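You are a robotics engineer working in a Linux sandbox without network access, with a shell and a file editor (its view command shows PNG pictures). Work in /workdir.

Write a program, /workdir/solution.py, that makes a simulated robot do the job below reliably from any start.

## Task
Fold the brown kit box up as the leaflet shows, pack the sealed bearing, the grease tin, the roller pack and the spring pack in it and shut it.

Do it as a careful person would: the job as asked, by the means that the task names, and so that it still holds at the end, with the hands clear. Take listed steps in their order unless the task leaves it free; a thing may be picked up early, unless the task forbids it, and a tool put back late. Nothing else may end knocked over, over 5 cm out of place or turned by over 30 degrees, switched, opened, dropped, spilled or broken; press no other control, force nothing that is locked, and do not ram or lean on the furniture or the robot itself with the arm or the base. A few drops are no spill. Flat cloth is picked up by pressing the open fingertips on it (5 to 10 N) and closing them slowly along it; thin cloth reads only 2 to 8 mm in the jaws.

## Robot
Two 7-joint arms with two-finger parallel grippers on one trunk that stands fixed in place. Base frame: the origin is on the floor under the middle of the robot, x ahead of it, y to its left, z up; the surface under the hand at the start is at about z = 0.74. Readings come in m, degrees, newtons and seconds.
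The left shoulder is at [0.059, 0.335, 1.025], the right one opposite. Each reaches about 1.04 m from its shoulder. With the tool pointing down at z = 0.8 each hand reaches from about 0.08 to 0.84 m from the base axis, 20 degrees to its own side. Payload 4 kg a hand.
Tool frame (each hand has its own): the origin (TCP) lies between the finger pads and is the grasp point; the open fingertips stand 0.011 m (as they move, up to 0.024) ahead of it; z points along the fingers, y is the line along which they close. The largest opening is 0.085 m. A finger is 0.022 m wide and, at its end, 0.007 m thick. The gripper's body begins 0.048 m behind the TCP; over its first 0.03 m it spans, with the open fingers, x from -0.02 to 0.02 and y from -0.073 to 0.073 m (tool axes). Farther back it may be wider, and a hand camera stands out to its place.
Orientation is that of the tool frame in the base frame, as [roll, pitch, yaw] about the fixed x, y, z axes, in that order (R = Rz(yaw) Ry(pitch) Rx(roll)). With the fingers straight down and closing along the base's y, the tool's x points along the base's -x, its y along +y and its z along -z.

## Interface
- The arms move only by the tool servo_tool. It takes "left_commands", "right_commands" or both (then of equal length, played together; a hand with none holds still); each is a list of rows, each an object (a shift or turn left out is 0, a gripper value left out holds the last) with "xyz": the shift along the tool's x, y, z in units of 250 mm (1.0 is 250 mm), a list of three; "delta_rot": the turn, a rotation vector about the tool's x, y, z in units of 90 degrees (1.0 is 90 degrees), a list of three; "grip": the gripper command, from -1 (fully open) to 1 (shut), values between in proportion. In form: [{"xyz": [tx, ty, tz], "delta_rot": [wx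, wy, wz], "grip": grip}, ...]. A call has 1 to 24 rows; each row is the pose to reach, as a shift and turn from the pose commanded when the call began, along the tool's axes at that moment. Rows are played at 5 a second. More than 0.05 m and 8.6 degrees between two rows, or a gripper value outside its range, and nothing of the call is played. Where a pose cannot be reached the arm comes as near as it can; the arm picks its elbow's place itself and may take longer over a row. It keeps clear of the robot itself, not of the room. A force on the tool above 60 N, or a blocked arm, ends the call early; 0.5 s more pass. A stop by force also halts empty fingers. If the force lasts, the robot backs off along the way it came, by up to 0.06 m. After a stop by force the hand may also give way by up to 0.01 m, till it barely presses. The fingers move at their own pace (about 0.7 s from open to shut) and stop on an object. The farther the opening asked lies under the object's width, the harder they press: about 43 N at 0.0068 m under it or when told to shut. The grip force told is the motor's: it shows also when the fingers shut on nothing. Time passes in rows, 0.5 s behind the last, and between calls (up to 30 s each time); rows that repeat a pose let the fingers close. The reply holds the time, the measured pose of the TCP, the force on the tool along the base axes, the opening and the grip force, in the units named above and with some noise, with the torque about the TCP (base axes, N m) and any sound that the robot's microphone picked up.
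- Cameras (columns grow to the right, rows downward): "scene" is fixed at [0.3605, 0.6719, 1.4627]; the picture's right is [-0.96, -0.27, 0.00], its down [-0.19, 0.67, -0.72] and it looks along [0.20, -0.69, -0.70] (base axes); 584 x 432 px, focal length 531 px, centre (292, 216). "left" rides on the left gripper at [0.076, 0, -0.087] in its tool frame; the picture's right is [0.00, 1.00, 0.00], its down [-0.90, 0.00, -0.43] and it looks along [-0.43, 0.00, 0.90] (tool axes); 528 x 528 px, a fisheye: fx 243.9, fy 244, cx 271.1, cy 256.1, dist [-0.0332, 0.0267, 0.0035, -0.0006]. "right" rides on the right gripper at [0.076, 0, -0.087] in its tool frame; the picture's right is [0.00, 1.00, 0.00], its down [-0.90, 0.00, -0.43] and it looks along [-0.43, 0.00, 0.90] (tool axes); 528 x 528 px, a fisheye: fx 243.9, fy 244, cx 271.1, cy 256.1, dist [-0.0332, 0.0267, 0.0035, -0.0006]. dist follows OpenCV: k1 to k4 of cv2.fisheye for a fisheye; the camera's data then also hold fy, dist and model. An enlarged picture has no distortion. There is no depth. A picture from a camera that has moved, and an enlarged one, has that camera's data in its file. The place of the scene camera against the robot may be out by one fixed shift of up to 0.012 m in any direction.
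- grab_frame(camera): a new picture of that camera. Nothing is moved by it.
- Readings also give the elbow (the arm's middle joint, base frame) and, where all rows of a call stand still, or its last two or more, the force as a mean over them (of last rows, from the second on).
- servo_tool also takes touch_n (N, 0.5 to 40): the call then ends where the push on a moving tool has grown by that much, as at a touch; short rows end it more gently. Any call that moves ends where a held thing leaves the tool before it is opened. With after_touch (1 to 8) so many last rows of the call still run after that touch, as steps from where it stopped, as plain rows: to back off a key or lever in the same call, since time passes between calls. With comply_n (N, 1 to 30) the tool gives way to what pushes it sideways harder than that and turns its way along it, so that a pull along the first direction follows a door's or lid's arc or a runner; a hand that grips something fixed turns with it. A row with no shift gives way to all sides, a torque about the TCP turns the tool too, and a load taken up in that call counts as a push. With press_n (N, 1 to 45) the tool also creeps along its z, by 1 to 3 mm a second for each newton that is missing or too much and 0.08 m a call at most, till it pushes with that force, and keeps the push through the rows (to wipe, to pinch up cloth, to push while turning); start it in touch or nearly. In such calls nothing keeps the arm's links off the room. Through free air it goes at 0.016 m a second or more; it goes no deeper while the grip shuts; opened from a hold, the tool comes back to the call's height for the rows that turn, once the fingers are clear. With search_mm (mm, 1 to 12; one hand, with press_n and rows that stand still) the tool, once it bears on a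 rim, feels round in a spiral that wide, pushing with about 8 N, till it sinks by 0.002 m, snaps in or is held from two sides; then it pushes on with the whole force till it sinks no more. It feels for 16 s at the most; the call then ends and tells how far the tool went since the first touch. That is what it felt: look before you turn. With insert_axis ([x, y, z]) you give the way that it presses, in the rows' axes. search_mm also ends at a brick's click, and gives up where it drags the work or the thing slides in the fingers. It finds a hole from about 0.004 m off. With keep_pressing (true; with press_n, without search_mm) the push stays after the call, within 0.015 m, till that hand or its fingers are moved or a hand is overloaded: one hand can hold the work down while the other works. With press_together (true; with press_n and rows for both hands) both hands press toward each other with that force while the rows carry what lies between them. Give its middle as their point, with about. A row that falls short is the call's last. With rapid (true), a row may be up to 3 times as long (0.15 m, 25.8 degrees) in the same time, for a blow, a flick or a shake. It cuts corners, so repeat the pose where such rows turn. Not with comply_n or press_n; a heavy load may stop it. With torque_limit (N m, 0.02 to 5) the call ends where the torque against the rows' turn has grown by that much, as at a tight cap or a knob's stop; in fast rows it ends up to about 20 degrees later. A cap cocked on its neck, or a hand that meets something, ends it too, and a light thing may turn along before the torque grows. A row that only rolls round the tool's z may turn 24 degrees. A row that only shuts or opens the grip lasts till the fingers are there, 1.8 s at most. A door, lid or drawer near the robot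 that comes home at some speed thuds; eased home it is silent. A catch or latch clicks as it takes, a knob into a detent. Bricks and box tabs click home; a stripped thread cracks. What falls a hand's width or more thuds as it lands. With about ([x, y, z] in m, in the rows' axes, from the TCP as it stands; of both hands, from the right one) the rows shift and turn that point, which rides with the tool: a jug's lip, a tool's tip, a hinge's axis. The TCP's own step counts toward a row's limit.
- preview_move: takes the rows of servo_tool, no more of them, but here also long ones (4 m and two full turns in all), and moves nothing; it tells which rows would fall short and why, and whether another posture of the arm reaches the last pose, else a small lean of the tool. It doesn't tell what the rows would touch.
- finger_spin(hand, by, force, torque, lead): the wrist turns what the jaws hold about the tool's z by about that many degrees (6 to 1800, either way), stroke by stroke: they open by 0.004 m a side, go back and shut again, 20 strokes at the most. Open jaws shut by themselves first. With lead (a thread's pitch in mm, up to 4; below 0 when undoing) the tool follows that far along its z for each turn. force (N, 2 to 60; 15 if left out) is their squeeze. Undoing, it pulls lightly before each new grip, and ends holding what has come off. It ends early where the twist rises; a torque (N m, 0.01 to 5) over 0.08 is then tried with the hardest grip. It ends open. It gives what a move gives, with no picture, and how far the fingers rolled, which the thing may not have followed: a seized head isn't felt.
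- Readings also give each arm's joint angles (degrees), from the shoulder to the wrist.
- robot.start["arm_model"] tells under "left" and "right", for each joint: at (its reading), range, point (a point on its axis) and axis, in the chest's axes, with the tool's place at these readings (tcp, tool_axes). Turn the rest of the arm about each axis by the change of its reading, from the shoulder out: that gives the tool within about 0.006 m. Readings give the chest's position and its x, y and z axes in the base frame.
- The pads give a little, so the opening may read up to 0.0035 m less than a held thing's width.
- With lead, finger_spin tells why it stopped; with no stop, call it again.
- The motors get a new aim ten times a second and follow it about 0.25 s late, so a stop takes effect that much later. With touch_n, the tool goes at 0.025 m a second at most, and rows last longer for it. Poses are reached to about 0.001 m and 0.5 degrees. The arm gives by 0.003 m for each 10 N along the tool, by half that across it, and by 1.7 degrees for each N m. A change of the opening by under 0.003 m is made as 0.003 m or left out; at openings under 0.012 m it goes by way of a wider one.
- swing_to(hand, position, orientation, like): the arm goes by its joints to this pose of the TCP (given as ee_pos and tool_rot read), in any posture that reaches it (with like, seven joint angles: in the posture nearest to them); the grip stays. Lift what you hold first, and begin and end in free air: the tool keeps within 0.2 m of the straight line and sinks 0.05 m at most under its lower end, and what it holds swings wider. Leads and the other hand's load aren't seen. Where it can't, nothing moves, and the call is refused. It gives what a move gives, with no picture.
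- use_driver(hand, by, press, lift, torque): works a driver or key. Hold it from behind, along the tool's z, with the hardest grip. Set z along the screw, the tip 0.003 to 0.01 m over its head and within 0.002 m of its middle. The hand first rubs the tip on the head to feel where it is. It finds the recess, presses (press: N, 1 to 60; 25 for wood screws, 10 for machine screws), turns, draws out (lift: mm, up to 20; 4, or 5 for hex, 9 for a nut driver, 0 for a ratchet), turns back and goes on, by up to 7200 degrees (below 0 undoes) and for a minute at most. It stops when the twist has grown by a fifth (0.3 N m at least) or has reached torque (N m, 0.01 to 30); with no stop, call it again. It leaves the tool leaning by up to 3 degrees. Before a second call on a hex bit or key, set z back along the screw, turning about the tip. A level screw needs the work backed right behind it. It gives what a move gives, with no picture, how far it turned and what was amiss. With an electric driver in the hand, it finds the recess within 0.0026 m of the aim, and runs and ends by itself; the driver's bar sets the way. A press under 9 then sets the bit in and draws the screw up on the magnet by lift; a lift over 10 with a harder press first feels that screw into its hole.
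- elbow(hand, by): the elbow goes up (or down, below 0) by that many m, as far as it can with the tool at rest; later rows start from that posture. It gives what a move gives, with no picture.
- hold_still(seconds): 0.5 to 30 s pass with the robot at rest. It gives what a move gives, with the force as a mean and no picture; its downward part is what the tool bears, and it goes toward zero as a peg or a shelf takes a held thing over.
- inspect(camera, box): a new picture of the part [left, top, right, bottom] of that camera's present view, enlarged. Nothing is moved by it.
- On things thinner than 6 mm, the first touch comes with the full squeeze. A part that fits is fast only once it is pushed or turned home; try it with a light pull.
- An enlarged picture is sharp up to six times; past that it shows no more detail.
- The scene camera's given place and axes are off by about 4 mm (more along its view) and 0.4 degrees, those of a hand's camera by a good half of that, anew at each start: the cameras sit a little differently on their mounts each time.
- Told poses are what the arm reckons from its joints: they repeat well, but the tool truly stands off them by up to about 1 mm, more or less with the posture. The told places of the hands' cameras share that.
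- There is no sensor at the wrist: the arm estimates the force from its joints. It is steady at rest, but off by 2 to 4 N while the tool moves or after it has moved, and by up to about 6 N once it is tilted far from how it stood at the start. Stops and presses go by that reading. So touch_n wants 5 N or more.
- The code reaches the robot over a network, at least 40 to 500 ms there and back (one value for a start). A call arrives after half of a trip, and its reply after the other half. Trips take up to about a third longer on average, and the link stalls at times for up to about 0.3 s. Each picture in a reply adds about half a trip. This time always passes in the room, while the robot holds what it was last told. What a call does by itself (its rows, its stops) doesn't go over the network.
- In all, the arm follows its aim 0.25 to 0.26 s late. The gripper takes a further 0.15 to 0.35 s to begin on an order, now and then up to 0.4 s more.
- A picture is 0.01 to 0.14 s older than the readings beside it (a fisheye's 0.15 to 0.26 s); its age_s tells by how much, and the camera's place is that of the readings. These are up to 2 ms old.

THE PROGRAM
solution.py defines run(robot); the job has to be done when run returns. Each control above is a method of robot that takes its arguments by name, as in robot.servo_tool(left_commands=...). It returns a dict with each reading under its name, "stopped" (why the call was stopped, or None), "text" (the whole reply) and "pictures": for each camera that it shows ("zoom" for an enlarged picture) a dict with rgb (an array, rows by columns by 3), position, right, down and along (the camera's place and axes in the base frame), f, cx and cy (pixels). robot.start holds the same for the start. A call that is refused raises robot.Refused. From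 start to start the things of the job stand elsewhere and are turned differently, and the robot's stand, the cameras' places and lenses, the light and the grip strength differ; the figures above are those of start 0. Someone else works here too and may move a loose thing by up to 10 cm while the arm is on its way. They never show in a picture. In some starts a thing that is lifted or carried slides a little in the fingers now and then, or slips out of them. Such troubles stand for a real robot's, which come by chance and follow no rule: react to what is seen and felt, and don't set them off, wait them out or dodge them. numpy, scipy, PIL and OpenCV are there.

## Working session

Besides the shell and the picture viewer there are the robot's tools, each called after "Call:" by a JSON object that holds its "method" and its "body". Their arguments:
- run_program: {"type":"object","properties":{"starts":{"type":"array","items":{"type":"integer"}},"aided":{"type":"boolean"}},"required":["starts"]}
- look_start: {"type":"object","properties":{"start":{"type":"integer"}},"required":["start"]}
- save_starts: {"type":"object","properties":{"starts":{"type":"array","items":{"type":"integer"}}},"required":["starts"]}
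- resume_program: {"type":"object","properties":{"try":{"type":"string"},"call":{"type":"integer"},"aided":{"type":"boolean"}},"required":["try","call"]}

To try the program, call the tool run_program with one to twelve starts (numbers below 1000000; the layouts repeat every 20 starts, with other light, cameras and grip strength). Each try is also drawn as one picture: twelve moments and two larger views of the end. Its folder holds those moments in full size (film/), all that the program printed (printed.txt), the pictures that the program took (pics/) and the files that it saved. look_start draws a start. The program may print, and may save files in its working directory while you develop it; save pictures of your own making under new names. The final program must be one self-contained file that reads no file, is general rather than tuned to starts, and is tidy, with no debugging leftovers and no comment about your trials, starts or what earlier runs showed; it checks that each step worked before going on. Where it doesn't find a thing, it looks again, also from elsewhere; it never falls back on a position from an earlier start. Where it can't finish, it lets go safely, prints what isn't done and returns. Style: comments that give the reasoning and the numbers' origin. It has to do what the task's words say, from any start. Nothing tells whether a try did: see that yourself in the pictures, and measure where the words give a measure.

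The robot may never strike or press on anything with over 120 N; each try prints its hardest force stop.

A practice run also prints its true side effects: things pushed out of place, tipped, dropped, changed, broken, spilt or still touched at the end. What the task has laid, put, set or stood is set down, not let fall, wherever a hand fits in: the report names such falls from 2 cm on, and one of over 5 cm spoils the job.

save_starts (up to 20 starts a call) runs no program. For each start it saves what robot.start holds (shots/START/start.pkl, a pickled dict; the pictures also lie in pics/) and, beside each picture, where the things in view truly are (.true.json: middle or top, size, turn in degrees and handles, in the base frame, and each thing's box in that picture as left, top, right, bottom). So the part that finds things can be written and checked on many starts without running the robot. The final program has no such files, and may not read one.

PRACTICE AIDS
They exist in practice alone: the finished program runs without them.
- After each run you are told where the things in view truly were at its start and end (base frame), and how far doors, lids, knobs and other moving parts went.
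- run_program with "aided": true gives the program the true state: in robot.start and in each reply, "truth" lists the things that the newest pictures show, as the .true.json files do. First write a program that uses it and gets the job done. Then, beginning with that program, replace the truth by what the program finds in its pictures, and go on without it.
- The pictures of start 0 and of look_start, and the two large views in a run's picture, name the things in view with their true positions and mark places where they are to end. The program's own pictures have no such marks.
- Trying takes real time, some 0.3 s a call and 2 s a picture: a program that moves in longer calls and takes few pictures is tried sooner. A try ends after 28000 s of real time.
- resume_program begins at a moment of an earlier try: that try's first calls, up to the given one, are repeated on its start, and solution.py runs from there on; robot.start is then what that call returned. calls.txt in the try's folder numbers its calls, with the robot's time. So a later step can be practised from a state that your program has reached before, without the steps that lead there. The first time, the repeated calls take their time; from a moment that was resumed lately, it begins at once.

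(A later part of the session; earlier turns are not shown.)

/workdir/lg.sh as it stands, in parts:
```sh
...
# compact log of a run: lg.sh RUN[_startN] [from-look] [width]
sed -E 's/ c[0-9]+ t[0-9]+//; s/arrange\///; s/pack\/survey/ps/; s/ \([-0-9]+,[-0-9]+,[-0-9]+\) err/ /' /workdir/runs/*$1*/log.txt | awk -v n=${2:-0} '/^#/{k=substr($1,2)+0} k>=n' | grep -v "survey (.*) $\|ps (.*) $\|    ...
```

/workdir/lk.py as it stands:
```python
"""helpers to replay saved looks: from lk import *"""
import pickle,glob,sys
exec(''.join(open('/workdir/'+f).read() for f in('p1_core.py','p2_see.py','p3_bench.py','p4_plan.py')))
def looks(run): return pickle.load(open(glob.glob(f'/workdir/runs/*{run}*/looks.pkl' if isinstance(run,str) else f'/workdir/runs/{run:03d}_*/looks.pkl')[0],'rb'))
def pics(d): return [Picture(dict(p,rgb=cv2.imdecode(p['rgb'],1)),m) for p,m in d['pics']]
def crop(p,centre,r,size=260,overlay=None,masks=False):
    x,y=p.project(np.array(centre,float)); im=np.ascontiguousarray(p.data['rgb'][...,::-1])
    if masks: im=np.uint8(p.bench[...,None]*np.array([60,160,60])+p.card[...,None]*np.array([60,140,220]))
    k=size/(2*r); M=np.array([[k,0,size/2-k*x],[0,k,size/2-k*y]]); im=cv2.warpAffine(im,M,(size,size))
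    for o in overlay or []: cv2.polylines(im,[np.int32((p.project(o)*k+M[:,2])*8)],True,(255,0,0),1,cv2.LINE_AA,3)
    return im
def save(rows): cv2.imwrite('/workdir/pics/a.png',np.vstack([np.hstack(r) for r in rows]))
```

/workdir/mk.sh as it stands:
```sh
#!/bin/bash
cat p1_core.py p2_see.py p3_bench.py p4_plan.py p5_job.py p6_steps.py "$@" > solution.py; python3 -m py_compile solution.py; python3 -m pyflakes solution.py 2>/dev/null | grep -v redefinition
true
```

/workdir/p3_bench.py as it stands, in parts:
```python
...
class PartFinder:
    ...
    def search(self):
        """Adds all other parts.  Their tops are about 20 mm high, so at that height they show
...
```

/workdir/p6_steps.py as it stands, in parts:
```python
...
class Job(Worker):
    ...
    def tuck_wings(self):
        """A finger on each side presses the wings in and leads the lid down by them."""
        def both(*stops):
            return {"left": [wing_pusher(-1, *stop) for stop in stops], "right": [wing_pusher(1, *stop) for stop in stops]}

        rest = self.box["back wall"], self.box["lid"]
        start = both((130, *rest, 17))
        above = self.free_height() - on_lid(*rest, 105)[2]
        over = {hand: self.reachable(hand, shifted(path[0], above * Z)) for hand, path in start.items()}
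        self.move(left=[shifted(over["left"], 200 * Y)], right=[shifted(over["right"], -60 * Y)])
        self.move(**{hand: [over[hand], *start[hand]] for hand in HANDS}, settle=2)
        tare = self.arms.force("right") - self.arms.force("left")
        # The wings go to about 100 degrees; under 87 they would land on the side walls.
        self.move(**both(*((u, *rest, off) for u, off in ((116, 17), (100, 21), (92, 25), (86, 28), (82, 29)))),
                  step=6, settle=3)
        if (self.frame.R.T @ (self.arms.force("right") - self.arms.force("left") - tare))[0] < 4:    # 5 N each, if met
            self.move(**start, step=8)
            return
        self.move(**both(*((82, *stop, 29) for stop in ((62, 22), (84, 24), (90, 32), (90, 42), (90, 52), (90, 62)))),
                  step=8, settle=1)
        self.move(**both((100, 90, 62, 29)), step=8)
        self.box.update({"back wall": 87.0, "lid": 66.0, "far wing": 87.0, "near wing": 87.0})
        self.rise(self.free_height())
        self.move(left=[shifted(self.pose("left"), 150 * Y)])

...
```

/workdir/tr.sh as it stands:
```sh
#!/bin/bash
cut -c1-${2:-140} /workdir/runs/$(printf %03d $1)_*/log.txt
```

```bash
cd /workdir && grep "press_lid\|tuck_wings" runs/062_start17/moves.txt runs/062_start9/moves.txt -h | sed 's/ q\[[^]]*\]//g' | cut -c1-170; cat > zc.py <<'E'
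"""zc.py RUNDIR cam x y z r size cols ids... : crops of a run's pictures round a world point"""
import sys,json,glob,cv2,numpy as np
d=glob.glob(f'/workdir/runs/*{sys.argv[1]}*/pics')[0]; cam=sys.argv[2]; P=np.array(list(map(float,sys.argv[3:6])))/1000+[0,0,.74]; r,size,cols=map(int,sys.argv[6:9]); ims=[]
for i in sys.argv[9:]:
    f=f'{d}/{int(i):03d}_{cam}'; J=json.load(open(f+'.json')); im=cv2.imread(f+'.png'); q=P-J['position']; a,b,c=[q@np.array(J[k]) for k in('right','down','along')]
    if J.get('dist'): th=np.arctan2(np.hypot(a,b),c); x,y=J['cx']+J['f']*th*a/np.hypot(a,b),J['cy']+J['f']*th*b/np.hypot(a,b)
    else: x,y=J['cx']+J['f']*a/c,J['cy']+J['f']*b/c
    k=size/(2*r); ims.append(cv2.warpAffine(im,np.array([[k,0,size/2-k*x],[0,k,size/2-k*y]]),(size,size),flags=cv2.INTER_CUBIC))
while len(ims)%cols: ims.append(ims[0]*0)
cv2.imwrite('/workdir/pics/a.png',np.vstack([np.hstack(ims[i:i+cols]) for i in range(0,len(ims),cols)]))
E
python3 zc.py 063 scene 439 110 80 75 300 4 518 523 527 533 535 537 541 545
```

```text
c462 tuck_wings:1452 l p[-130   42  256] lag[-0.2 -1.1 -0.7] F[ 1 -1 -1] w0.0 r p[ 129 -218  256] lag[-0.5 -0.7 -1.2] F[-1  2 -1] w0.0 
c463 tuck_wings:1453 l p[-130 -157  134] lag[ 0.4 -0.2  0.3] F[0 0 0] w0.0 r p[ 129 -158  134] lag[-0.5 -1.3 -0.5] F[0 0 0] w0.0 
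c464 tuck_wings:1456 l p[ -84 -147  140] lag[-1.8 -0.4 -0.1] F[-5 -1 -1] w0.0 r p[  83 -147  139] lag[ 0.9 -1.2 -0.3] F[ 6  1 -2] w0.0 
c466 tuck_wings:1461 l p[-82  20  75] lag[-0.3 -0.1  0.9] F[-4  1  2] w0.0 r p[83 19 74] lag[ 1.3 -1.2  0.1] F[2 0 2] w0.0 
c467 tuck_wings:1463 l p[-99  20  75] lag[ 1.2 -0.1  1.2] F[0 1 1] w0.0 r p[100  19  72] lag[ 0.2 -0.8 -1.7] F[-1  1 -1] w0.0 
c469 tuck_wings:1466 l p[-100  170  162] lag[ 0.1 -0.   0.8] F[-1  1  2] w0.0 
c510 press_lid:1494 l p[ 0 60 86] lag[ 0.2 -0.4  1.1] F[1 0 1] w0.0 
c511 press_lid:1495 l p[ 1 60 52] lag[ 0.8 -0.1  2. ] F[0 1 3] w0.0 
c512 press_lid:1498 l p[ 1 60 81] lag[ 0.7 -0.3  1.1] F[-1  1  0] w0.0 r p[   0 -116   36] lag[-0.2 -0.9 -0.4] F[-2  3  0] w0.0 
c447 tuck_wings:1452 l p[-130   39  257] lag[-0.4  0.2 -0.1] F[-1 -1  0] w0.0 r p[ 131 -221  257] lag[0.8 0.1 0.1] F[-1  0  0] w0.0 
c448 tuck_wings:1453 l p[-130 -161  133] lag[-0.1 -0.1 -0.1] F[-1 -1  1] w0.0 r p[ 130 -161  132] lag[ 0.4 -0.4 -0.8] F[-1 -1  1] w0.0 
c449 tuck_wings:1456 l p[ -85 -150  138] lag[-2.4 -0.1 -1. ] F[-7 -2  1] w0.0 r p[  85 -151  140] lag[ 2.6 -0.6  0.8] F[5 0 0] w0.0 
c451 tuck_wings:1461 l p[-82  21  74] lag[-0.4  0.9 -0.1] F[-3 -3  1] w0.0 r p[84 19 75] lag[ 2.2 -0.7  1.1] F[1 1 2] w0.0 
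c452 tuck_wings:1463 l p[-99  20  74] lag[1.  0.2 0.2] F[ 0 -1  2] w0.0 r p[100  19  73] lag[ 0.1 -0.8 -0.7] F[-3  2  0] w0.0 
c454 tuck_wings:1466 l p[-101  170  161] lag[-0.8  0.8  0.1] F[-1 -1  2] w0.0 
c495 press_lid:1494 l p[ 0 58 89] lag[-0.2 -1.5  4.5] F[-4 -3 13] w0.0 
```

View /workdir/pics/a.png

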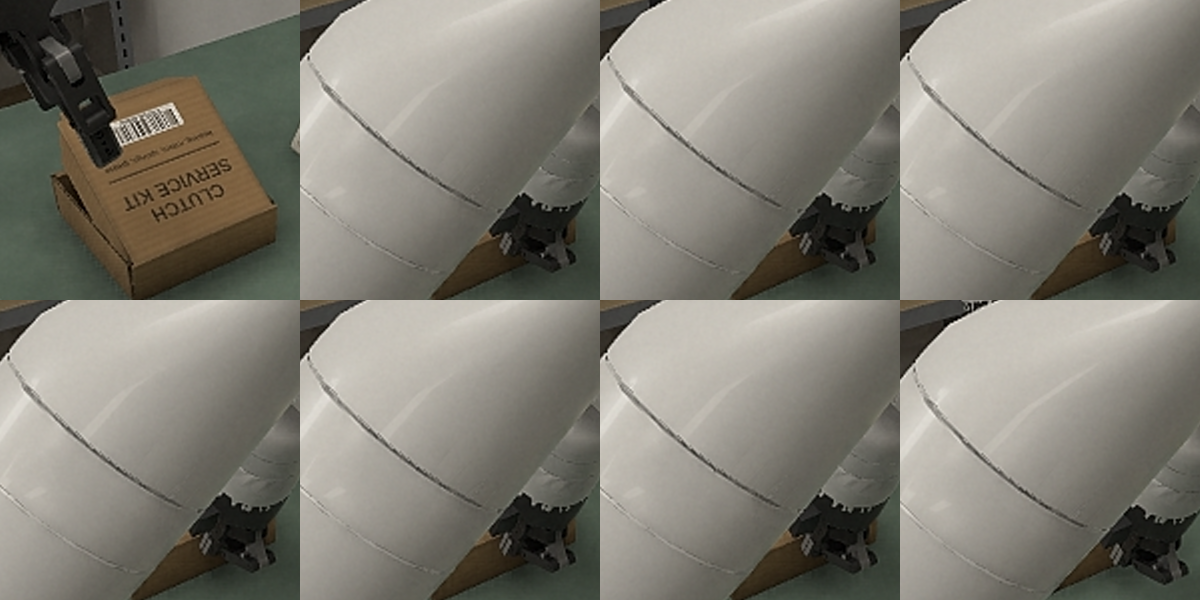

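```bash
cd /workdir && python3 - <<'E'
s=open('p6_steps.py').read()
s=s.replace("(90, 42), (90, 52), (90, 62)))),","(90, 42), (90, 52), (90, 62), (90, 70)))),").replace("both((100, 90, 62, 29))","both((100, 90, 70, 29))")
open('p6_steps.py','w').write(s)
E
python3 mkres.py 062_start9 32 'self.tuck_wings()
_TRACE[:]=["back wall","lid","flap","far wing","near wing"]
C=("left","right","scene")
_show("a",C)
for k in range(3):
    self.robot.hold_still(seconds=10); _show("hold",C)
self.look("back wall","lid")
_show("look",C)
self.back_up(tip((0,100,170),down(0,0,15),OPEN))
_show("backed",C)
for k in range(2):
    self.robot.hold_still(seconds=10); _show("hold",C)
for z in (110,100,95,90,85,80):
    self.move(left=[tip((0,10,z),down(0,0,0),OPEN,1)],step=8,settle=2); _show(z)'
```

```text
resume at call 446
```

Call:
{"method": "resume_program", "body": {"try": "062_start9", "call": 446, "aided": true}}

```text
start 9: the program ran to its end; ended at 1200 s after 66 calls; force stops 0; side effects: kit box lid is still touched; kit box flap is still touched; kit box back is still touched; picture: runs/064_start9/film.png
truly, at the start (base frame, m): brown kit box middle [0.439, 0.063, 0.741], turned 149.0 degrees; sealed bearing middle [0.48, 0.36, 0.749], turned 136.0 degrees; brown kit box inside top [0.438, 0.062, 0.743], turned 149.0 degrees; grease tin middle [0.704, 0.237, 0.75], turned 138.0 degrees; roller pack middle [0.33, -0.337, 0.751], turned -32.0 degrees; spring pack middle [0.518, -0.227, 0.751], turned -83.0 degrees; brown kit box wall top middle [0.511, 0.182, 0.741], turned to -0.0 degrees (shut 90.0, open 0.0); brown kit box inner wall middle [0.526, 0.206, 0.741], turned to 0.0 degrees (shut 90.0, open 0.0); brown kit box front wall middle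 [0.497, 0.158, 0.741], turned to -0.0 degrees (shut 90.0, open 0.0); brown kit box right front ear middle [0.407, 0.215, 0.741], turned to -0.0 degrees (shut 90.0, open 0.0); brown kit box left front ear middle [0.588, 0.104, 0.741], turned to -0.0 degrees (shut 90.0, open 0.0); brown kit box left back ear middle [0.471, -0.086, 0.741], turned to 0.0 degrees (shut 90.0, open 0.0); brown kit box left lid wing middle [0.405, -0.175, 0.741], turned to 0.0 degrees (shut 90.0, open 0.0); brown kit box right side middle [0.348, 0.119, 0.741], turned to 0.0 degrees (shut 90.0, open 0.0); brown kit box left side middle [0.529, 0.008, 0.741], turned to -0.0 degrees (shut 90.0, open 0.0); brown kit box back wall middle [0.381, -0.031, 0.741], turned to -0.0 degrees (shut 90.0, open 0.0)
truly, at the end (base frame, m): brown kit box middle [0.441, 0.073, 0.741], turned -180.0 degrees; brown kit box lid flap middle [0.44, 0.151, 0.841], turned to 49.0 degrees (shut 90.0, open 0.0); brown kit box back wall middle [0.441, -0.016, 0.766], turned to 85.0 degrees (shut 90.0, open 0.0); brown kit box wall top middle [0.44, 0.156, 0.791], turned to 87.1 degrees (shut 90.0, open 0.0); brown kit box left back ear middle [0.496, -0.01, 0.766], turned to 89.2 degrees (shut 90.0, open 0.0); brown kit box lid middle [0.441, 0.058, 0.82], turned to 73.3 degrees (shut 90.0, open 0.0); brown kit box front wall middle [0.44, 0.16, 0.766], turned to 89.4 degrees (shut 90.0, open 0.0); brown kit box left lid wing middle [0.519, 0.068, 0.804], turned to 87.1 degrees (shut 90.0, open 0.0); brown kit box left side middle [0.523, 0.073, 0.766], turned to 89.0 degrees (shut 90.0, open 0.0); brown kit box right side middle [0.359, 0.072, 0.766], turned to 89.0 degrees (shut 90.0, open 0.0); box leaflet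 middle [0.731, -0.091, 0.873], turned -89.0 degrees; yellow lead middle [0.472, -0.402, 0.743]; yellow plug middle [0.319, -0.402, 0.747], turned -90.0 degrees; yellow plug middle [0.625, -0.402, 0.747], turned -90.0 degrees; yellow lead middle [0.472, -0.448, 0.743]; yellow plug middle [0.319, -0.448, 0.747], turned -90.0 degrees
truly, parts that move: brown kit box wall top turns from 90 (shut) to 0 (open) degrees: -0 at the start, -0 to 98.7 on the way, 87.1 at the end; brown kit box inner wall turns from 90 (shut) to 0 (open) degrees: 0 at the start, 0 to 109 on the way, 92 at the end; brown kit box front wall turns from 90 (shut) to 0 (open) degrees: -0 at the start, -0 to 96.8 on the way, 89.4 at the end; brown kit box right front ear turns from 90 (shut) to 0 (open) degrees: -0 at the start, -0.4 to 170.4 on the way, 89.6 at the end; brown kit box left front ear turns from 90 (shut) to 0 (open) degrees: -0 at the start, -0.1 to 170.2 on the way, 89.6 at the end; brown kit box left back ear turns from 90 (shut) to 0 (open) degrees: 0 at the start, -0.1 to 172 on the way, 89.2 at the end; brown kit box left lid wing turns from 90 (shut) to 0 (open) degrees: 0 at the start, 0 to 99.6 on the way, 87.1 at the end; brown kit box right side turns from 90 (shut) to 0 (open) degrees: 0 at the start, 0 to 134.3 on the way, 89 at the end
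The box is folded, packed and shut.
```

```bash
cd /workdir && ./tr.sh 64; grep tuck_wings runs/064_start9/moves.txt | sed 's/ q\[[^]]*\]//g' | cut -c1-150 | tail -3
```

```text
  T start (-0.3,-0.1,-0.1)  l[-1 -1  0] r[-1  1 -4]
  T a (-0.3,-0.1,-0.1) B=85 L=70 P=53 Fw=87 Nw=87 l[ 1 -1  2] r[-2  0  2]
  T hold (-0.3,-0.1,-0.1) B=85 L=70 P=53 Fw=87 Nw=87 l[ 1 -1  2] r[-2  0  2]
  T hold (-0.3,-0.1,-0.1) B=85 L=70 P=53 Fw=87 Nw=87 l[ 1 -1  2] r[-2  0  2]
  T hold (-0.3,-0.1,-0.1) B=85 L=70 P=53 Fw=87 Nw=87 l[ 1 -1  2] r[-2  0  2]
#0 c29 t1136 _resumed/look (440,72,1) err(-0.4,-0.7,0.3) F=90/89 T=90/87 I=90/92 B=87/85 L=68/70 P=57/53 Fs=90/89 Fw=87/87 Ns=90/89 Nw=87/87
  T look (0.4,0.7,-0.3) B=85 L=70 P=53 Fw=87 Nw=87 l[-1 -1  2] r[-1  1 -1]
  T 0 (0.4,0.7,-0.3) B=88 L=64 P=53 Fw=87 Nw=87 l[0 0 3] r[-3 -1  0]
  T backed (0.4,0.7,-0.3) B=88 L=63 P=53 Fw=87 Nw=87 l[0 0 3] r[-3 -1  0]
  T hold (0.4,0.7,-0.3) B=88 L=62 P=53 Fw=87 Nw=87 l[0 0 3] r[-3 -1  0]
  T hold (0.4,0.7,-0.3) B=88 L=61 P=53 Fw=87 Nw=87 l[0 0 3] r[-3 -1  0]
  T 0 (0.4,0.7,-0.3) B=88 L=61 P=53 Fw=87 Nw=87 l[ 0 -1  3] r[-2  1  0]
  T 110 (0.4,0.7,-0.3) B=88 L=61 P=53 Fw=87 Nw=87 l[ 0 -1  3] r[-2  1  0]
  T 0 (0.4,0.7,-0.3) B=88 L=65 P=53 Fw=87 Nw=87 l[ 0 -2  4] r[-2  1  0]
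  T 100 (0.4,0.7,-0.3) B=88 L=65 P=53 Fw=87 Nw=87 l[ 0 -2  4] r[-2  1  0]
  T 0 (0.4,0.7,-0.3) B=88 L=67 P=52 Fw=87 Nw=87 l[-1 -1  6] r[-3  0  0]
  T 95 (0.4,0.7,-0.3) B=88 L=67 P=52 Fw=87 Nw=87 l[-1 -1  6] r[-3  0  0]
  T 0 (0.4,0.7,-0.3) B=87 L=69 P=50 Fw=87 Nw=87 l[-1  1 10] r[-3 -3  0]
  T 90 (0.4,0.7,-0.3) B=87 L=70 P=50 Fw=87 Nw=87 l[-1  1 10] r[-3 -3  0]
  T 0 (0.4,0.7,-0.3) B=86 L=72 P=50 Fw=87 Nw=87 l[-3  3 13] r[-3 -5  0]
  T 85 (0.4,0.7,-0.3) B=85 L=72 P=50 Fw=87 Nw=87 l[-3  3 13] r[-3 -5  0]
  T 0 (1.4,0.7,-0.3) B=85 L=73 P=49 Fw=87 Nw=87 l[-3  5 16] r[-3 -6  0]
  T 80 (1.4,0.7,-0.3) B=85 L=73 P=49 Fw=87 Nw=87 l[-3  5 16] r[-3 -6  0]
c8 tuck_wings:1461 l p[-82  23  59] lag[-0.1  1.2  0.3] F[-2 -1  3] w0.0 r p[83 22 60] lag[0.7 0.  1. ] F[1 1 1] w0.0 
c9 tuck_wings:1463 l p[-98  23  59] lag[ 1.9  0.7 -0.2] F[-1 -1  2] w0.0 r p[99 22 59] lag[-1.3  0.2 -0.5] F[-2  1 -1] w0.0 
c11 tuck_wings:1466 l p[-100  173  162] lag[-0.1  0.9  1. ] F[ 1 -1  2] w0.0 
```

```bash
cd /workdir; cat > qq.py <<'E'
"""qq.py RUN hand [every]: joint angles along a run, only where they change much"""
import sys,re,glob,numpy as np
last=None; h=sys.argv[2]; out=[]
for l in open(glob.glob(f'/workdir/runs/*{sys.argv[1]}*/moves.txt')[0]):
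    m=re.search(r' '+h+r' p\[([^\]]*)\].*?q\[([^\]]*)\]',l)
    if not m: continue
    q=np.array(eval(m[2]))
    if last is None or abs(q-last)[:3].max()>int(sys.argv[3]): out.append(f"{l.split()[0]} {l.split()[1].split(':')[0][:8]} {m[2]}"); last=q
print(' | '.join(out))
E
grep -c "q\[" runs/062_start*/moves.txt runs/064*/moves.txt; python3 qq.py 062_start7 r 45; python3 qq.py 064 r 20;  python3 qq.py 064 l 20; sed -n 1,60p dry.py
```

```text
runs/062_start17/moves.txt:407
runs/062_start7/moves.txt:331
runs/062_start9/moves.txt:383
runs/064_start9/moves.txt:18
c3 view_fro -16,23,-40,90,16,72,-27 | c18 view_fro -76,15,-122,120,37,55,-63 | c29 view_fro -31,37,-75,89,36,81,-46 | c51 look -75,-32,-124,103,-14,56,-73 | c54 view_fro -138,-24,-131,90,-19,75,9 | c74 look -73,-34,-120,104,-17,56,-69 | c77 view_fro -136,-25,-129,90,-20,75,10 | c96 look -73,-34,-119,103,-17,57,-69 | c99 view_fro -136,-26,-127,90,-20,75,11 | c138 look -80,-34,-113,108,-26,50,-33 | c141 view_fro -132,-27,-121,90,-24,76,14 | c160 look -79,-35,-111,107,-28,51,-32 | c164 press -125,-47,-140,93,-61,52,3 | c177 look -78,-34,-110,106,-26,52,-33 | c180 fold_ear -124,-39,-135,95,-55,58,2 | c262 look -78,-30,-110,103,-21,56,-37 | c308 view_fro -132,-28,-121,90,-24,77,14 | c341 look -70,-36,-82,100,-31,72,-18 | c354 pinch_ea -123,-63,-106,72,-59,85,-89 | c360 raise_li -175,-44,-123,112,-63,95,73 | c364 raise_li -114,-42,-100,82,-62,90,2 | c387 raise_li -175,-43,-123,112,-62,94,73 | c391 raise_li -114,-42,-100,82,-61,90,2 | c414 raise_li -175,-43,-123,113,-62,94,73 | c418 raise_li -114,-42,-100,82,-61,89,2
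c4 tuck_win 6,40,-30,57,17,90,-30 | c8 tuck_win 15,61,-36,64,8,60,-40 | c27 look 25,5,-33,113,19,56,-67 | c33 back_up -17,34,-49,109,-4,35,-20
c4 tuck_win 32,-5,6,120,-19,54,-15 | c5 tuck_win 48,23,-6,113,-13,26,-42 | c11 tuck_win 26,5,9,127,1,44,-18 | c49 _resumed 37,30,13,106,-9,46,-21
"""Offline stand-in for the robot: kinematics only."""
import numpy as np, pickle, json, sys, importlib.util, traceback
from scipy.spatial.transform import Rotation as Rot
from lib import world_spheres, gap
def rv(a,t):
    K=np.array([[0,-a[2],a[1]],[a[2],0,-a[0]],[-a[1],a[0],0]]); return np.eye(3)+np.sin(t)*K+(1-np.cos(t))*K@K
class Arm:
    def __init__(s,m,chest):
        s.q0=np.radians(m['at']);s.P=np.array(m['point'])+chest;s.A=np.array(m['axis']);s.A/=np.linalg.norm(s.A,axis=1)[:,None]
        s.t=np.array(m['tcp'])+chest;s.R=Rot.from_matrix(np.array(m['tool_axes']).T).as_matrix();s.lim=np.radians(m['range']);s.q=s.q0.copy()
    def fk(s,q):
        R=np.eye(3);t=np.zeros(3);P=[];A=[]
        for i in range(7):
            p=R@s.P[i]+t;a=R@s.A[i];P.append(p);A.append(a);Q=rv(a,q[i]-s.q0[i]);R=Q@R;t=Q@(t-p)+p
        return R@s.t+t,R@s.R,np.array(P),np.array(A)
    def ik(s,p,R,q=None,n=12,null=0.03):
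        q=s.q.copy() if q is None else q.copy()
        for it in range(n):
            t,Rc,P,A=s.fk(q);e=np.r_[p-t,0.3*Rot.from_matrix(R@Rc.T).as_rotvec()]
            J=np.r_[np.cross(A,t-P).T,0.3*A.T];Ji=J.T@np.linalg.inv(J@J.T+1e-4*np.eye(6))
            g=-np.clip(q-(s.lim[:,1]-.35),0,9)*5+np.clip(s.lim[:,0]+.35-q,0,9)*5;g[2]-=q[2]
            d=Ji@e+(np.eye(7)-Ji@J)@g*null*(it<n-3);d*=min(1,.4/np.abs(d).max());q=np.clip(q+d,s.lim[:,0],s.lim[:,1])
            if it>2 and np.abs(e).max()<2e-4: break
        return q,np.abs(e).max()
class Dry:
    dry=True
    class Refused(Exception): pass
    def __init__(s,i):
        s.i=i;s.start=pickle.load(open(f'shots/{i}/start.pkl','rb'));S=s.start
        s.arm={h:Arm(S['arm_model'][h],np.array(S['chest position'])) for h in('left','right')}
        s.pose={h:[np.array(S[h+'_ee_pos']),Rot.from_euler('xyz',S[h+'_tool_rot'],degrees=True).as_matrix(),-1] for h in s.arm}
        x,y,a=json.load(open('true_poses.json'))[i]
        s.truth=[dict(name='brown kit box',centre=[x,y,.741],yaw=a+180,tilt=0)];s.t=0;s.issues={};s.c=np.array([x,y,.74]);s.a=np.radians(a);s.calls=0
    def reply(s):
        r=dict(stopped=None,text='',clock=round(s.t,1),truth=s.truth,pictures={});s.calls+=1
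        for h,(p,R,g) in s.pose.items():
            r.update({h+'_ee_pos':list(p),h+'_tool_rot':list(Rot.from_matrix(R).as_euler('xyz',degrees=True)),h+'_contact_force':[0,0,0],h+'_moment':[0,0,0],h+'_opening':(1-g)*.0425,h+'_joint angles':list(np.degrees(s.arm[h].q)),h+'_grip_force':0})
        return r
    def note(s,kind,val):
        st=[f for f in traceback.extract_stack() if f.filename.endswith('solution.py') and f.name not in('move','run','swing','press','play')]
        k=(kind,f'{st[0].name}:{st[0].lineno}' if st else 'run');s.issues[k]=max(s.issues.get(k,-1e9),round(val))
    def check(s,h,err):
        q=s.arm[h].q;l=s.arm[h].lim
        if err>.002: s.note(h[0]+' unreached',err*1000)
        m=np.degrees(np.minimum(q-l[:,0],l[:,1]-q))
        if m.min()<6: s.note(h[0]+f' limit j{m.argmin()+1}',6-m.min())
        A,r=world_spheres(*s.pose[h]);u=(A[:,0]-s.c[0])*np.cos(s.a)+(A[:,1]-s.c[1])*np.sin(s.a)
        over=(u+r-(.18+.35*(A[:,2]-.74)))[A[:,2]<1.05]
        if len(over) and over.max()>0: s.note(h[0]+' leaflet',over.max()*1000)
        low=(.745+r-A[:,2])[r>.01].max()
        if low>0 and not any(f.name=='press' for f in traceback.extract_stack()): s.note(h[0]+' bench',low*1000)
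        L=[]
        for k in s.arm:
            P=s.arm[k].fk(s.arm[k].q)[2];L.append(np.vstack([np.linspace(P[1],P[3],8),np.linspace(P[3],P[5],8),np.linspace(P[5],P[6],4)]))
        d=np.linalg.norm(L[0][:,None]-L[1][None],axis=2).min()
        if d<.12: s.note('links',(.12-d)*1000)
    def servo_tool(s,**kw):
        base={h:list(s.pose[h]) for h in s.arm};prev={h:list(s.pose[h]) for h in s.arm}
        n=len(kw.get('left_commands') or kw['right_commands']);assert n<=24
        for i in range(n):
```

```bash
cd /workdir && for r in 062_start17 062_start9; do for h in l r; do echo "$r $h"; python3 qq.py $r $h 50 | sed -E 's/c[0-9]+ //g; s/(-?[0-9]+,-?[0-9]+,-?[0-9]+),[-0-9,]+/\1/g' | cut -c1-700; done; done; python3 -c "
import pickle;S=pickle.load(open('shots/0/start.pkl','rb'));m=S['arm_model']['right'];print(m['point'],m['axis'][:3])"
```

```text
062_start17 l
view_fro 2,19,-13 | look -13,44,-64 | view_fro -34,-14,-53 | look -10,40,-55 | view_fro -42,-18,-56 | carry -20,36,-35
062_start17 r
view_fro -16,24,-41 | view_fro -76,14,-121 | look -25,37,-62 | view_fro -81,13,-124 | look -134,-29,-130 | view_fro -50,-22,-59 | hold_wal -119,-55,-103 | raise_li -175,-68,-110 | look -90,-55,-68 | hold_wal -169,-60,-114 | look -91,-58,-66 | fold_win -146,-44,-98 | look -89,-52,-70 | hold_wal -172,-50,-117 | fold_fla -113,-82,-88 | carry -169,-59,-118 | view_fro -86,-55,-48 | bend_lid -176,-59,-109 | look -79,-29,-84 | tuck_win -155,-55,-119 | look -90,-20,-107 | back_up -149,-39,-136 | look -92,-25,-106 | back_up -147,-39,-135 | look -91,-27,-106 | back_up -147,-40,-135 | look -91,-27,-105 | back_up -149,-43,-138 | look -95,-29,-110
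062_start9 l
view_fro 3,19,-13 | tuck_win 58,24,14
062_start9 r
view_fro -16,24,-40 | view_fro -79,14,-122 | carry -131,-47,-109 | view_fro -90,11,-130 | fold_sid -155,-28,-170 | look -66,-34,-113 | fold_sid -139,-31,-148 | look -66,-34,-114 | view_fro -135,-25,-127 | look -70,-23,-107 | fold_sid -135,-29,-149 | look -71,-23,-108 | fold_ear -127,-34,-138 | look -70,-22,-108 | fold_ear -126,-34,-137 | look -70,-22,-107 | fold_ear -122,-50,-120 | look -70,-22,-107 | raise_fr -128,-37,-144 | look -66,-17,-105 | view_fro -132,-28,-120 | look -60,-39,-76 | hold_wal -156,-47,-118 | look -60,-39,-76 | fold_win -57,16,-56 | fold_win 7,16,-16
[[0.06, -0.33, -0.1284], [0.0577, -0.3349, 0.0], [0.1543, -0.3868, 0.1797], [0.2508, -0.4279, 0.3622], [0.4076, -0.3, 0.3121], [0.4887, -0.2373, 0.2852], [0.4888, -0.2372, 0.1177]] [[0.0, 0.0, 1.0], [0.4211, 0.907, 0.0], [-0.4719, 0.2191, -0.854]]
```

```bash
cd /workdir && grep -h -i "reach\|blocked\|near the" runs/06[12]_start*/moves.txt | sed -E 's/ q\[[^]]*\]//g' | cut -c1-330 | head -5; grep -ih "stopped\|not done" runs/*/printed.txt | cut -c1-220 | sed -E 's/[0-9]+/N/g' | sort | uniq -c | sort -rn | head -14 | cut -c1-250
```

```text
c284 raise_lid:1329 l p[15 87 22] lag[ 0.1  0.  -0.2] F[ 1 -1  0] w9.5 r p[   1 -361  110] lag[0.7 3.7 0.6] F[-1  1  1] w0.0  right hand out of reach, approached as far as the arm can: row 9 (row 9: joint 1, 6 at its end (1 is at the shoulder); short by 0.003 m and 1.0 degrees)
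c260 roll_front:1274 l p[  0 145  98] lag[ 0.1 15.4 29.9] F[ 0 -2 -1] w78.5  left hand out of reach, approached as far as the arm can: row 8 (row 8: joint 1, 6 at its end (1 is at the shoulder); short by 0.005 m and 5.0 degrees)
c452 bend_lid:1436 r p[  -4 -370  183] lag[-4.7 10.5  3.3] F[-2  2  0] w0.0  right hand out of reach, approached as far as the arm can: row 9 (row 9: joint 1, 6 at its end (1 is at the shoulder); short by 0.013 m and 2.0 degrees)
c322 pinch_ear:1229 r p[ -63 -130  111] lag[ 13.4 -16.6  45.7] F[2 0 1] w43.5  right hand out of reach, approached as far as the arm can: row 2 (row 2: the arm would meet the other arm; short by 0.024 m and 0.0 degrees)
c324 pinch_ear:1231 r p[ -62 -115   72] lag[ 19.5 -49.6  46.1] F[ 0 -1  1] w43.5  right hand out of reach, approached as far as the arm can: row 3 (row 3: the arm would meet the other arm; short by 0.008 m and 0.0 degrees)
      4 STOP stopped in row N (left hand): the arm was blocked (hand on the other arm); the commanded pose is now the measured one
      4 RuntimeError: stopped
      4     if 'touch_n' not in kw: raise RuntimeError('stopped')
      3 STOP stopped in row N (right hand): the arm was blocked (hand on the other arm); the commanded pose is now the measured one
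      2 STOP stopped in row N (left hand): the held thing left the tool; the commanded pose is now the measured one
      2 Not done: a round part was not found
      1 dict_keys(['stopped', 'text', 'clock', 'left_ee_pos', 'left_tool_rot', 'left_contact_force', 'left_moment', 'left_opening', 'left_grip_force', 'left_joint angles', 'left_elbow', 'right_ee_pos', 'right_tool_rot', 'right_c
      1 chest axes: [[N.N, N.N, N.N], [N.N, N.N, N.N], [N.N, N.N, N.N]] ['stopped', 'text', 'clock', 'left_ee_pos', 'left_tool_rot', 'left_contact_force', 'left_mean force', 'left_moment', 'left_opening', 'left_grip_force', 'lef
      1 STOP stopped in row N (right hand): the held thing left the tool; the commanded pose is now the measured one
      1 STOP stopped in row N (left hand): the force on the tool passed its limit at N N (the readings are from after the stop); the commanded pose is now the measured one
      1 STOP stopped in row N (left hand): the force on the tool passed its limit at N N (the readings are from after the stop) (hand on the other arm); the commanded pose is now the measured one
      1 Not done: the wings are not in
      1 Not done: the tabs are not in their slots
      1 Not done: the near wing is not folded
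```

```bash
cd /workdir && grep -h "^c32[0-6] " runs/062_start7/moves.txt | sed -E 's/right hand out of reach, approached as far as the arm can//' | cut -c1-200; tail -3 runs/061_start17/moves.txt | cut -c1-260; tail -2 runs/061_start17/printed.txt | cut -c1-200;  grep -h "^c2\(58\|59\|60\|61\|62\) " runs/061_start7/moves.txt | cut -c1-120
```

```text
c320 hold_wall:1337 l p[15 83 23] lag[0.2 0.3 0.7] F[0 1 1] w9.5 q[-145,-59,-135,77,-37,76,24] 
c321 hold_wall:1338 l p[14 83 23] lag[-1.  -0.1  0.7] F[-2  0  4] w9.5 q[-145,-59,-135,77,-37,75,24] 
c322 pinch_ear:1229 r p[ -63 -130  111] lag[ 13.4 -16.6  45.7] F[2 0 1] w43.5 q[-108,-44,-126,92,-39,64,-107]  : row 2 (row 2: the arm would meet the other arm; short by 0.024 m and 0.0 degrees)
c323 pinch_ear:1230 r p[ -63 -130   71] lag[ 13.3 -17.4  45.4] F[1 0 3] w43.5 q[-110,-47,-129,95,-42,60,-104] 
c324 pinch_ear:1231 r p[ -62 -115   72] lag[ 19.5 -49.6  46.1] F[ 0 -1  1] w43.5 q[-110,-48,-128,92,-42,61,-106]  : row 3 (row 3: the arm would meet the other arm; short by 0.008 m and 0.0 degrees)
c325 pinch_ear:1232 r p[ -60 -112   71] lag[ 18.2 -50.9  44.6] F[0 2 0] w9.5 q[-101,-62,-103,91,-62,78,-94] 
c326 pinch_ear:1233 r p[ -59 -156  145] lag[ 17.9 -51.   44.9] F[1 1 0] w44.0 q[-100,-55,-97,93,-55,83,-91] 
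c280 pinch_ear:1211 r p[  77 -105  100] lag[-0.  -0.1 -0.1] F[1 1 0] w44.4 
c282 let_go:994 l p[15 82 22] lag[-0.1 -0.5 -0.1] F[-1  0  0] w23.6 
c283 rise:884 l p[ 15  83 230] lag[-0.6  0.2 -0.2] F[-1  1  0] w23.6 r p[  71 -115  230] lag[0.2 0.7 0.3] F[2 1 0] w31.2 
Not done: a move was stopped: stopped in row 2 (left hand): the arm was blocked (arm near the other arm); the commanded pose is now the measured one
c258 roll_front:1268 l p[ 1 52 30] lag[ 0.8 -3.1  3.5] F[-2 -3  8] w0.0 
c259 roll_front:1270 l p[  0 135 125] lag[-0.1  0.3  0.1] F[-1 -1 -1] w0.0 
c260 roll_front:1274 l p[  0 145  98] lag[ 0.1 15.4 29.9] F[ 0 -2 -1] w78.5  left hand out of reach, approached as far a
c261 roll_front:1277 l p[ 0 93 90] lag[ 0.2 17.  20.8] F[-1  0  0] w75.2 
c262 roll_front:1277 l p[ 0 95 75] lag[-0.2 18.7 21.5] F[-1  0  0] w52.5 
```

```bash
cd /workdir && grep -h " T=\| I=" runs/061_start7/log.txt runs/062_start*/log.txt | sed -E 's/ c[0-9]+ t[0-9]+//; s/ \([-0-9]+,[-0-9]+,[-0-9]+\) err\([^)]*\)//' | cut -c1-90 | tr '\n' '|'; sed -n 150,270p p2_see.py
```

```text
#18 look F=5/-0 T=0/11 I=6/3 Nf=91/91 |#19 look F=49/49 T=16/12 I=-3/3 |#20 look LOST F=90/28 T=80/51 I=100/13 Fb=99/90 Ns=90/69 |#21 look F=27/28 I=-20/13 |#26 look F=22/30 T=90/51 I=90/13 |#13 look F=5/-0 T=0/10 I=5/5 |#14 look F=49/49 T=16/11 I=-0/6 |#15 look F=49/48 T=42/55 I=64/50 Nb=93/85 |#16 look F=91/90 T=80/79 I=100/100 Ns=90/89 |#17 look T=90/92 I=90/88 |#23 look T=90/87 I=90/92 B=30 L=-1/-0 P=52/52 |#19 look F=5/-0 T=0/10 I=6/2 |#20 look F=50/49 T=16/13 I=-4/3 |#21 look F=90/90 T=80/79 I=100/100 Ns=90/89 |#22 look T=90/91 I=90/88 |#28 look T=90/87 I=90/92 B=1 L=-1/0 |#14 look F=7/-0 T=0/8 I=4/8 |#15 look F=51/49 T=16/10 I=-2/9 |#16 look F=84/90 T=80/80 I=90/100 Ns=90/89 |#17 look T=90/91 I=90/88 |    outlines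 = faces(box, (CARD / 2,))
    return sum(float(np.vdot(p.silhouette(outlines), p.evidence)) for p in pictures)


Edges = namedtuple("Edges", "picture panel point pixel normal")


def find_edges(box, picture, reach):
    """Follows the box's expected silhouette and finds, within reach pixels across it,
    where the card ends."""
    mask = picture.silhouette(faces(box))
    panels, points, pixels, normals = [], [], [], []
    for index, (name, (R, t)) in enumerate(placements(box).items()):
        flat, direction = RIMS[name]
        low, high, along = with_z(flat, 0), with_z(flat, CARD), with_z(direction, 0)
        a, b, ahead = (picture.project(q @ R.T + t) for q in (low, high, low + along))
        normal = (ahead - a)[:, ::-1] * (1, -1)
        normal /= np.linalg.norm(normal, axis=1, keepdims=True) + 1e-9
        # Outward is where the silhouette ends; of the two faces, the outer one makes the edge.
        either = picture.at(mask, (a + b)[:, None] / 2 + np.array([-3.5, 3.5])[:, None] * normal[:, None])
        normal *= np.sign(either[:, :1] - either[:, 1:])
        upper = (((b - a) * normal).sum(1) > 0)[:, None]
        keep = abs(either[:, 0] - either[:, 1]) > 0.9
        panels += [index] * keep.sum()
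        points.append(np.where(upper, high, low)[keep])
        pixels.append(np.where(upper, b, a)[keep])
        normals.append(normal[keep])
    panels, (points, pixels, normals) = np.array(panels, int), map(np.concatenate, (points, pixels, normals))
    if not len(panels):
        return Edges(picture, panels, points, pixels, normals)
    steps = np.arange(-reach - 3, reach + 3.1, 0.5)
    line = pixels[:, None] + steps[:, None] * normals[:, None]
    card, other, warmth = (picture.at(layer, line) for layer in (picture.card, picture.not_card, picture.warmth))
    # An edge has card 3 pixels before it and none 3 pixels after it; the steepest fall counts.
    fall = (warmth[:, 4:-8] - warmth[:, 8:-4]) * ((card[:, :-12] > 0.5) & (other[:, 12:] > 0.5))
    best = np.argmax(fall - 0.002 * abs(steps[6:-6]), 1)
    rows = np.arange(len(best))
    around = warmth[rows[:, None], best[:, None] + np.arange(13)]
    share = (around - around[:, -1:]) / np.maximum(around[:, :1] - around[:, -1:], 0.05)
    offset = steps[best] + 0.5 * (np.clip(share, 0, 1).sum(1) - 0.5)
    ok = fall[rows, best] > 0.1
    return Edges(picture, panels[ok], points[ok], (pixels + offset[:, None] * normals)[ok], normals[ok])


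def edge_errors(placed, edges, mount=None):
    """How many pixels the model's edges lie outside those found."""
    R, t = (np.array(part)[edges.panel] for part in zip(*placed.values()))
    world = np.einsum("nij,nj->ni", R, edges.point) + t
    return ((edges.picture.project(world, mount) - edges.pixel) * edges.normal).sum(1)


def climb(score, guess, steps, rounds):
    """Pattern search over the keys of steps, which are halved from round to round."""
    best = score(guess)
    for scale in 0.5 ** np.arange(rounds):
        better = True
        while better:
            better = False
            for key, step in steps.items():
                for way in (1, -1):
                    trial = dict(guess, **{key: guess[key] + way * step * scale})
                    value = score(trial)
                    if value > best + 1:
                        guess, best, better = trial, value, True
                        break
    return guess


def refine(box, pictures, creases=(), mounts=()):
    """Fits the box's pose, the given creases and camera mounts to the edges in the pictures.
    Returns the box and how many edge points bear it out."""
    keys = POSE + list(creases)
    n = len(keys) + 1
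    # What is known beforehand: a crease to 5 degrees, a mount to 2.5 mm and 0.25 degrees.
    spread = np.array([20, 20, 10] + [5] * len(creases) + [0.5] + ([2.5] * 3 + [0.25] * 3) * len(mounts))
    before = np.array([box[k] for k in keys] + [0.5] + [0] * 6 * len(mounts))
    z = np.concatenate([before[:n], *mounts])
    for reach in (7, 3, 2):
        found = [find_edges(box, p, reach) for p in pictures]

        def errors(z):
            placed = placements(dict(box, **dict(zip(keys, z))))
            trial = {id(mount): z[n + 6 * i:n + 6 * i + 6] for i, mount in enumerate(mounts)}
            # z[n - 1]: blur makes the bright card look about half a pixel wider all round.
            return np.concatenate([edge_errors(placed, e, trial.get(id(e.picture.mount))) + z[n - 1]
                                   for e in found] + [(z - before) / spread])

        fit = least_squares(errors, z, loss="cauchy", f_scale=reach / 4, x_scale=spread, max_nfev=15,
                            bounds=(before - 5 * spread, before + 5 * spread))
        z = fit.x
        box = dict(box, **dict(zip(keys, z)))
        for i, mount in enumerate(mounts):
            mount[:] = z[n + 6 * i:n + 6 * i + 6]
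    return box, int((abs(fit.fun[:-len(z)]) < 1).sum())


def misfit(box, pictures):
    """The share of the box's silhouette in which the pictures show bare bench instead."""
    masks = [p.silhouette(faces(box)) > 0 for p in pictures]
    bare = sum(p.bench[m].sum() for p, m in zip(pictures, masks))
    return bare / max(1, bare + sum(p.card[m].sum() for p, m in zip(pictures, masks)))


def track(box, pictures, moved=()):
    """Finds the box again, from where it was; the creases in moved may be at any angle."""
    def score(trial):
        return overlap(trial, pictures)

    expected = box
    for stride in (8, 40):              # the second, wide search is for a box that was pushed away
        for _ in range(2):
            for name in moved:
                # The weak pull toward the expected angle decides where the pictures cannot.
                box = max((dict(box, **{name: a}) for a in [box[name], *range(0, 111, 6)]),
                          key=lambda trial: score(trial) - abs(trial[name] - expected[name]))
            box = climb(score, box, dict(x=stride, y=stride, yaw=stride / 4), 3 if stride == 8 else 5)
        loose = [name for name in CREASES if name in moved or (5 < box[name] < 85 and name != "wall top")]
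        box, support = refine(box, pictures, loose)
        if support > 100 and misfit(box, pictures) < 0.03:
            return box
    return None
```

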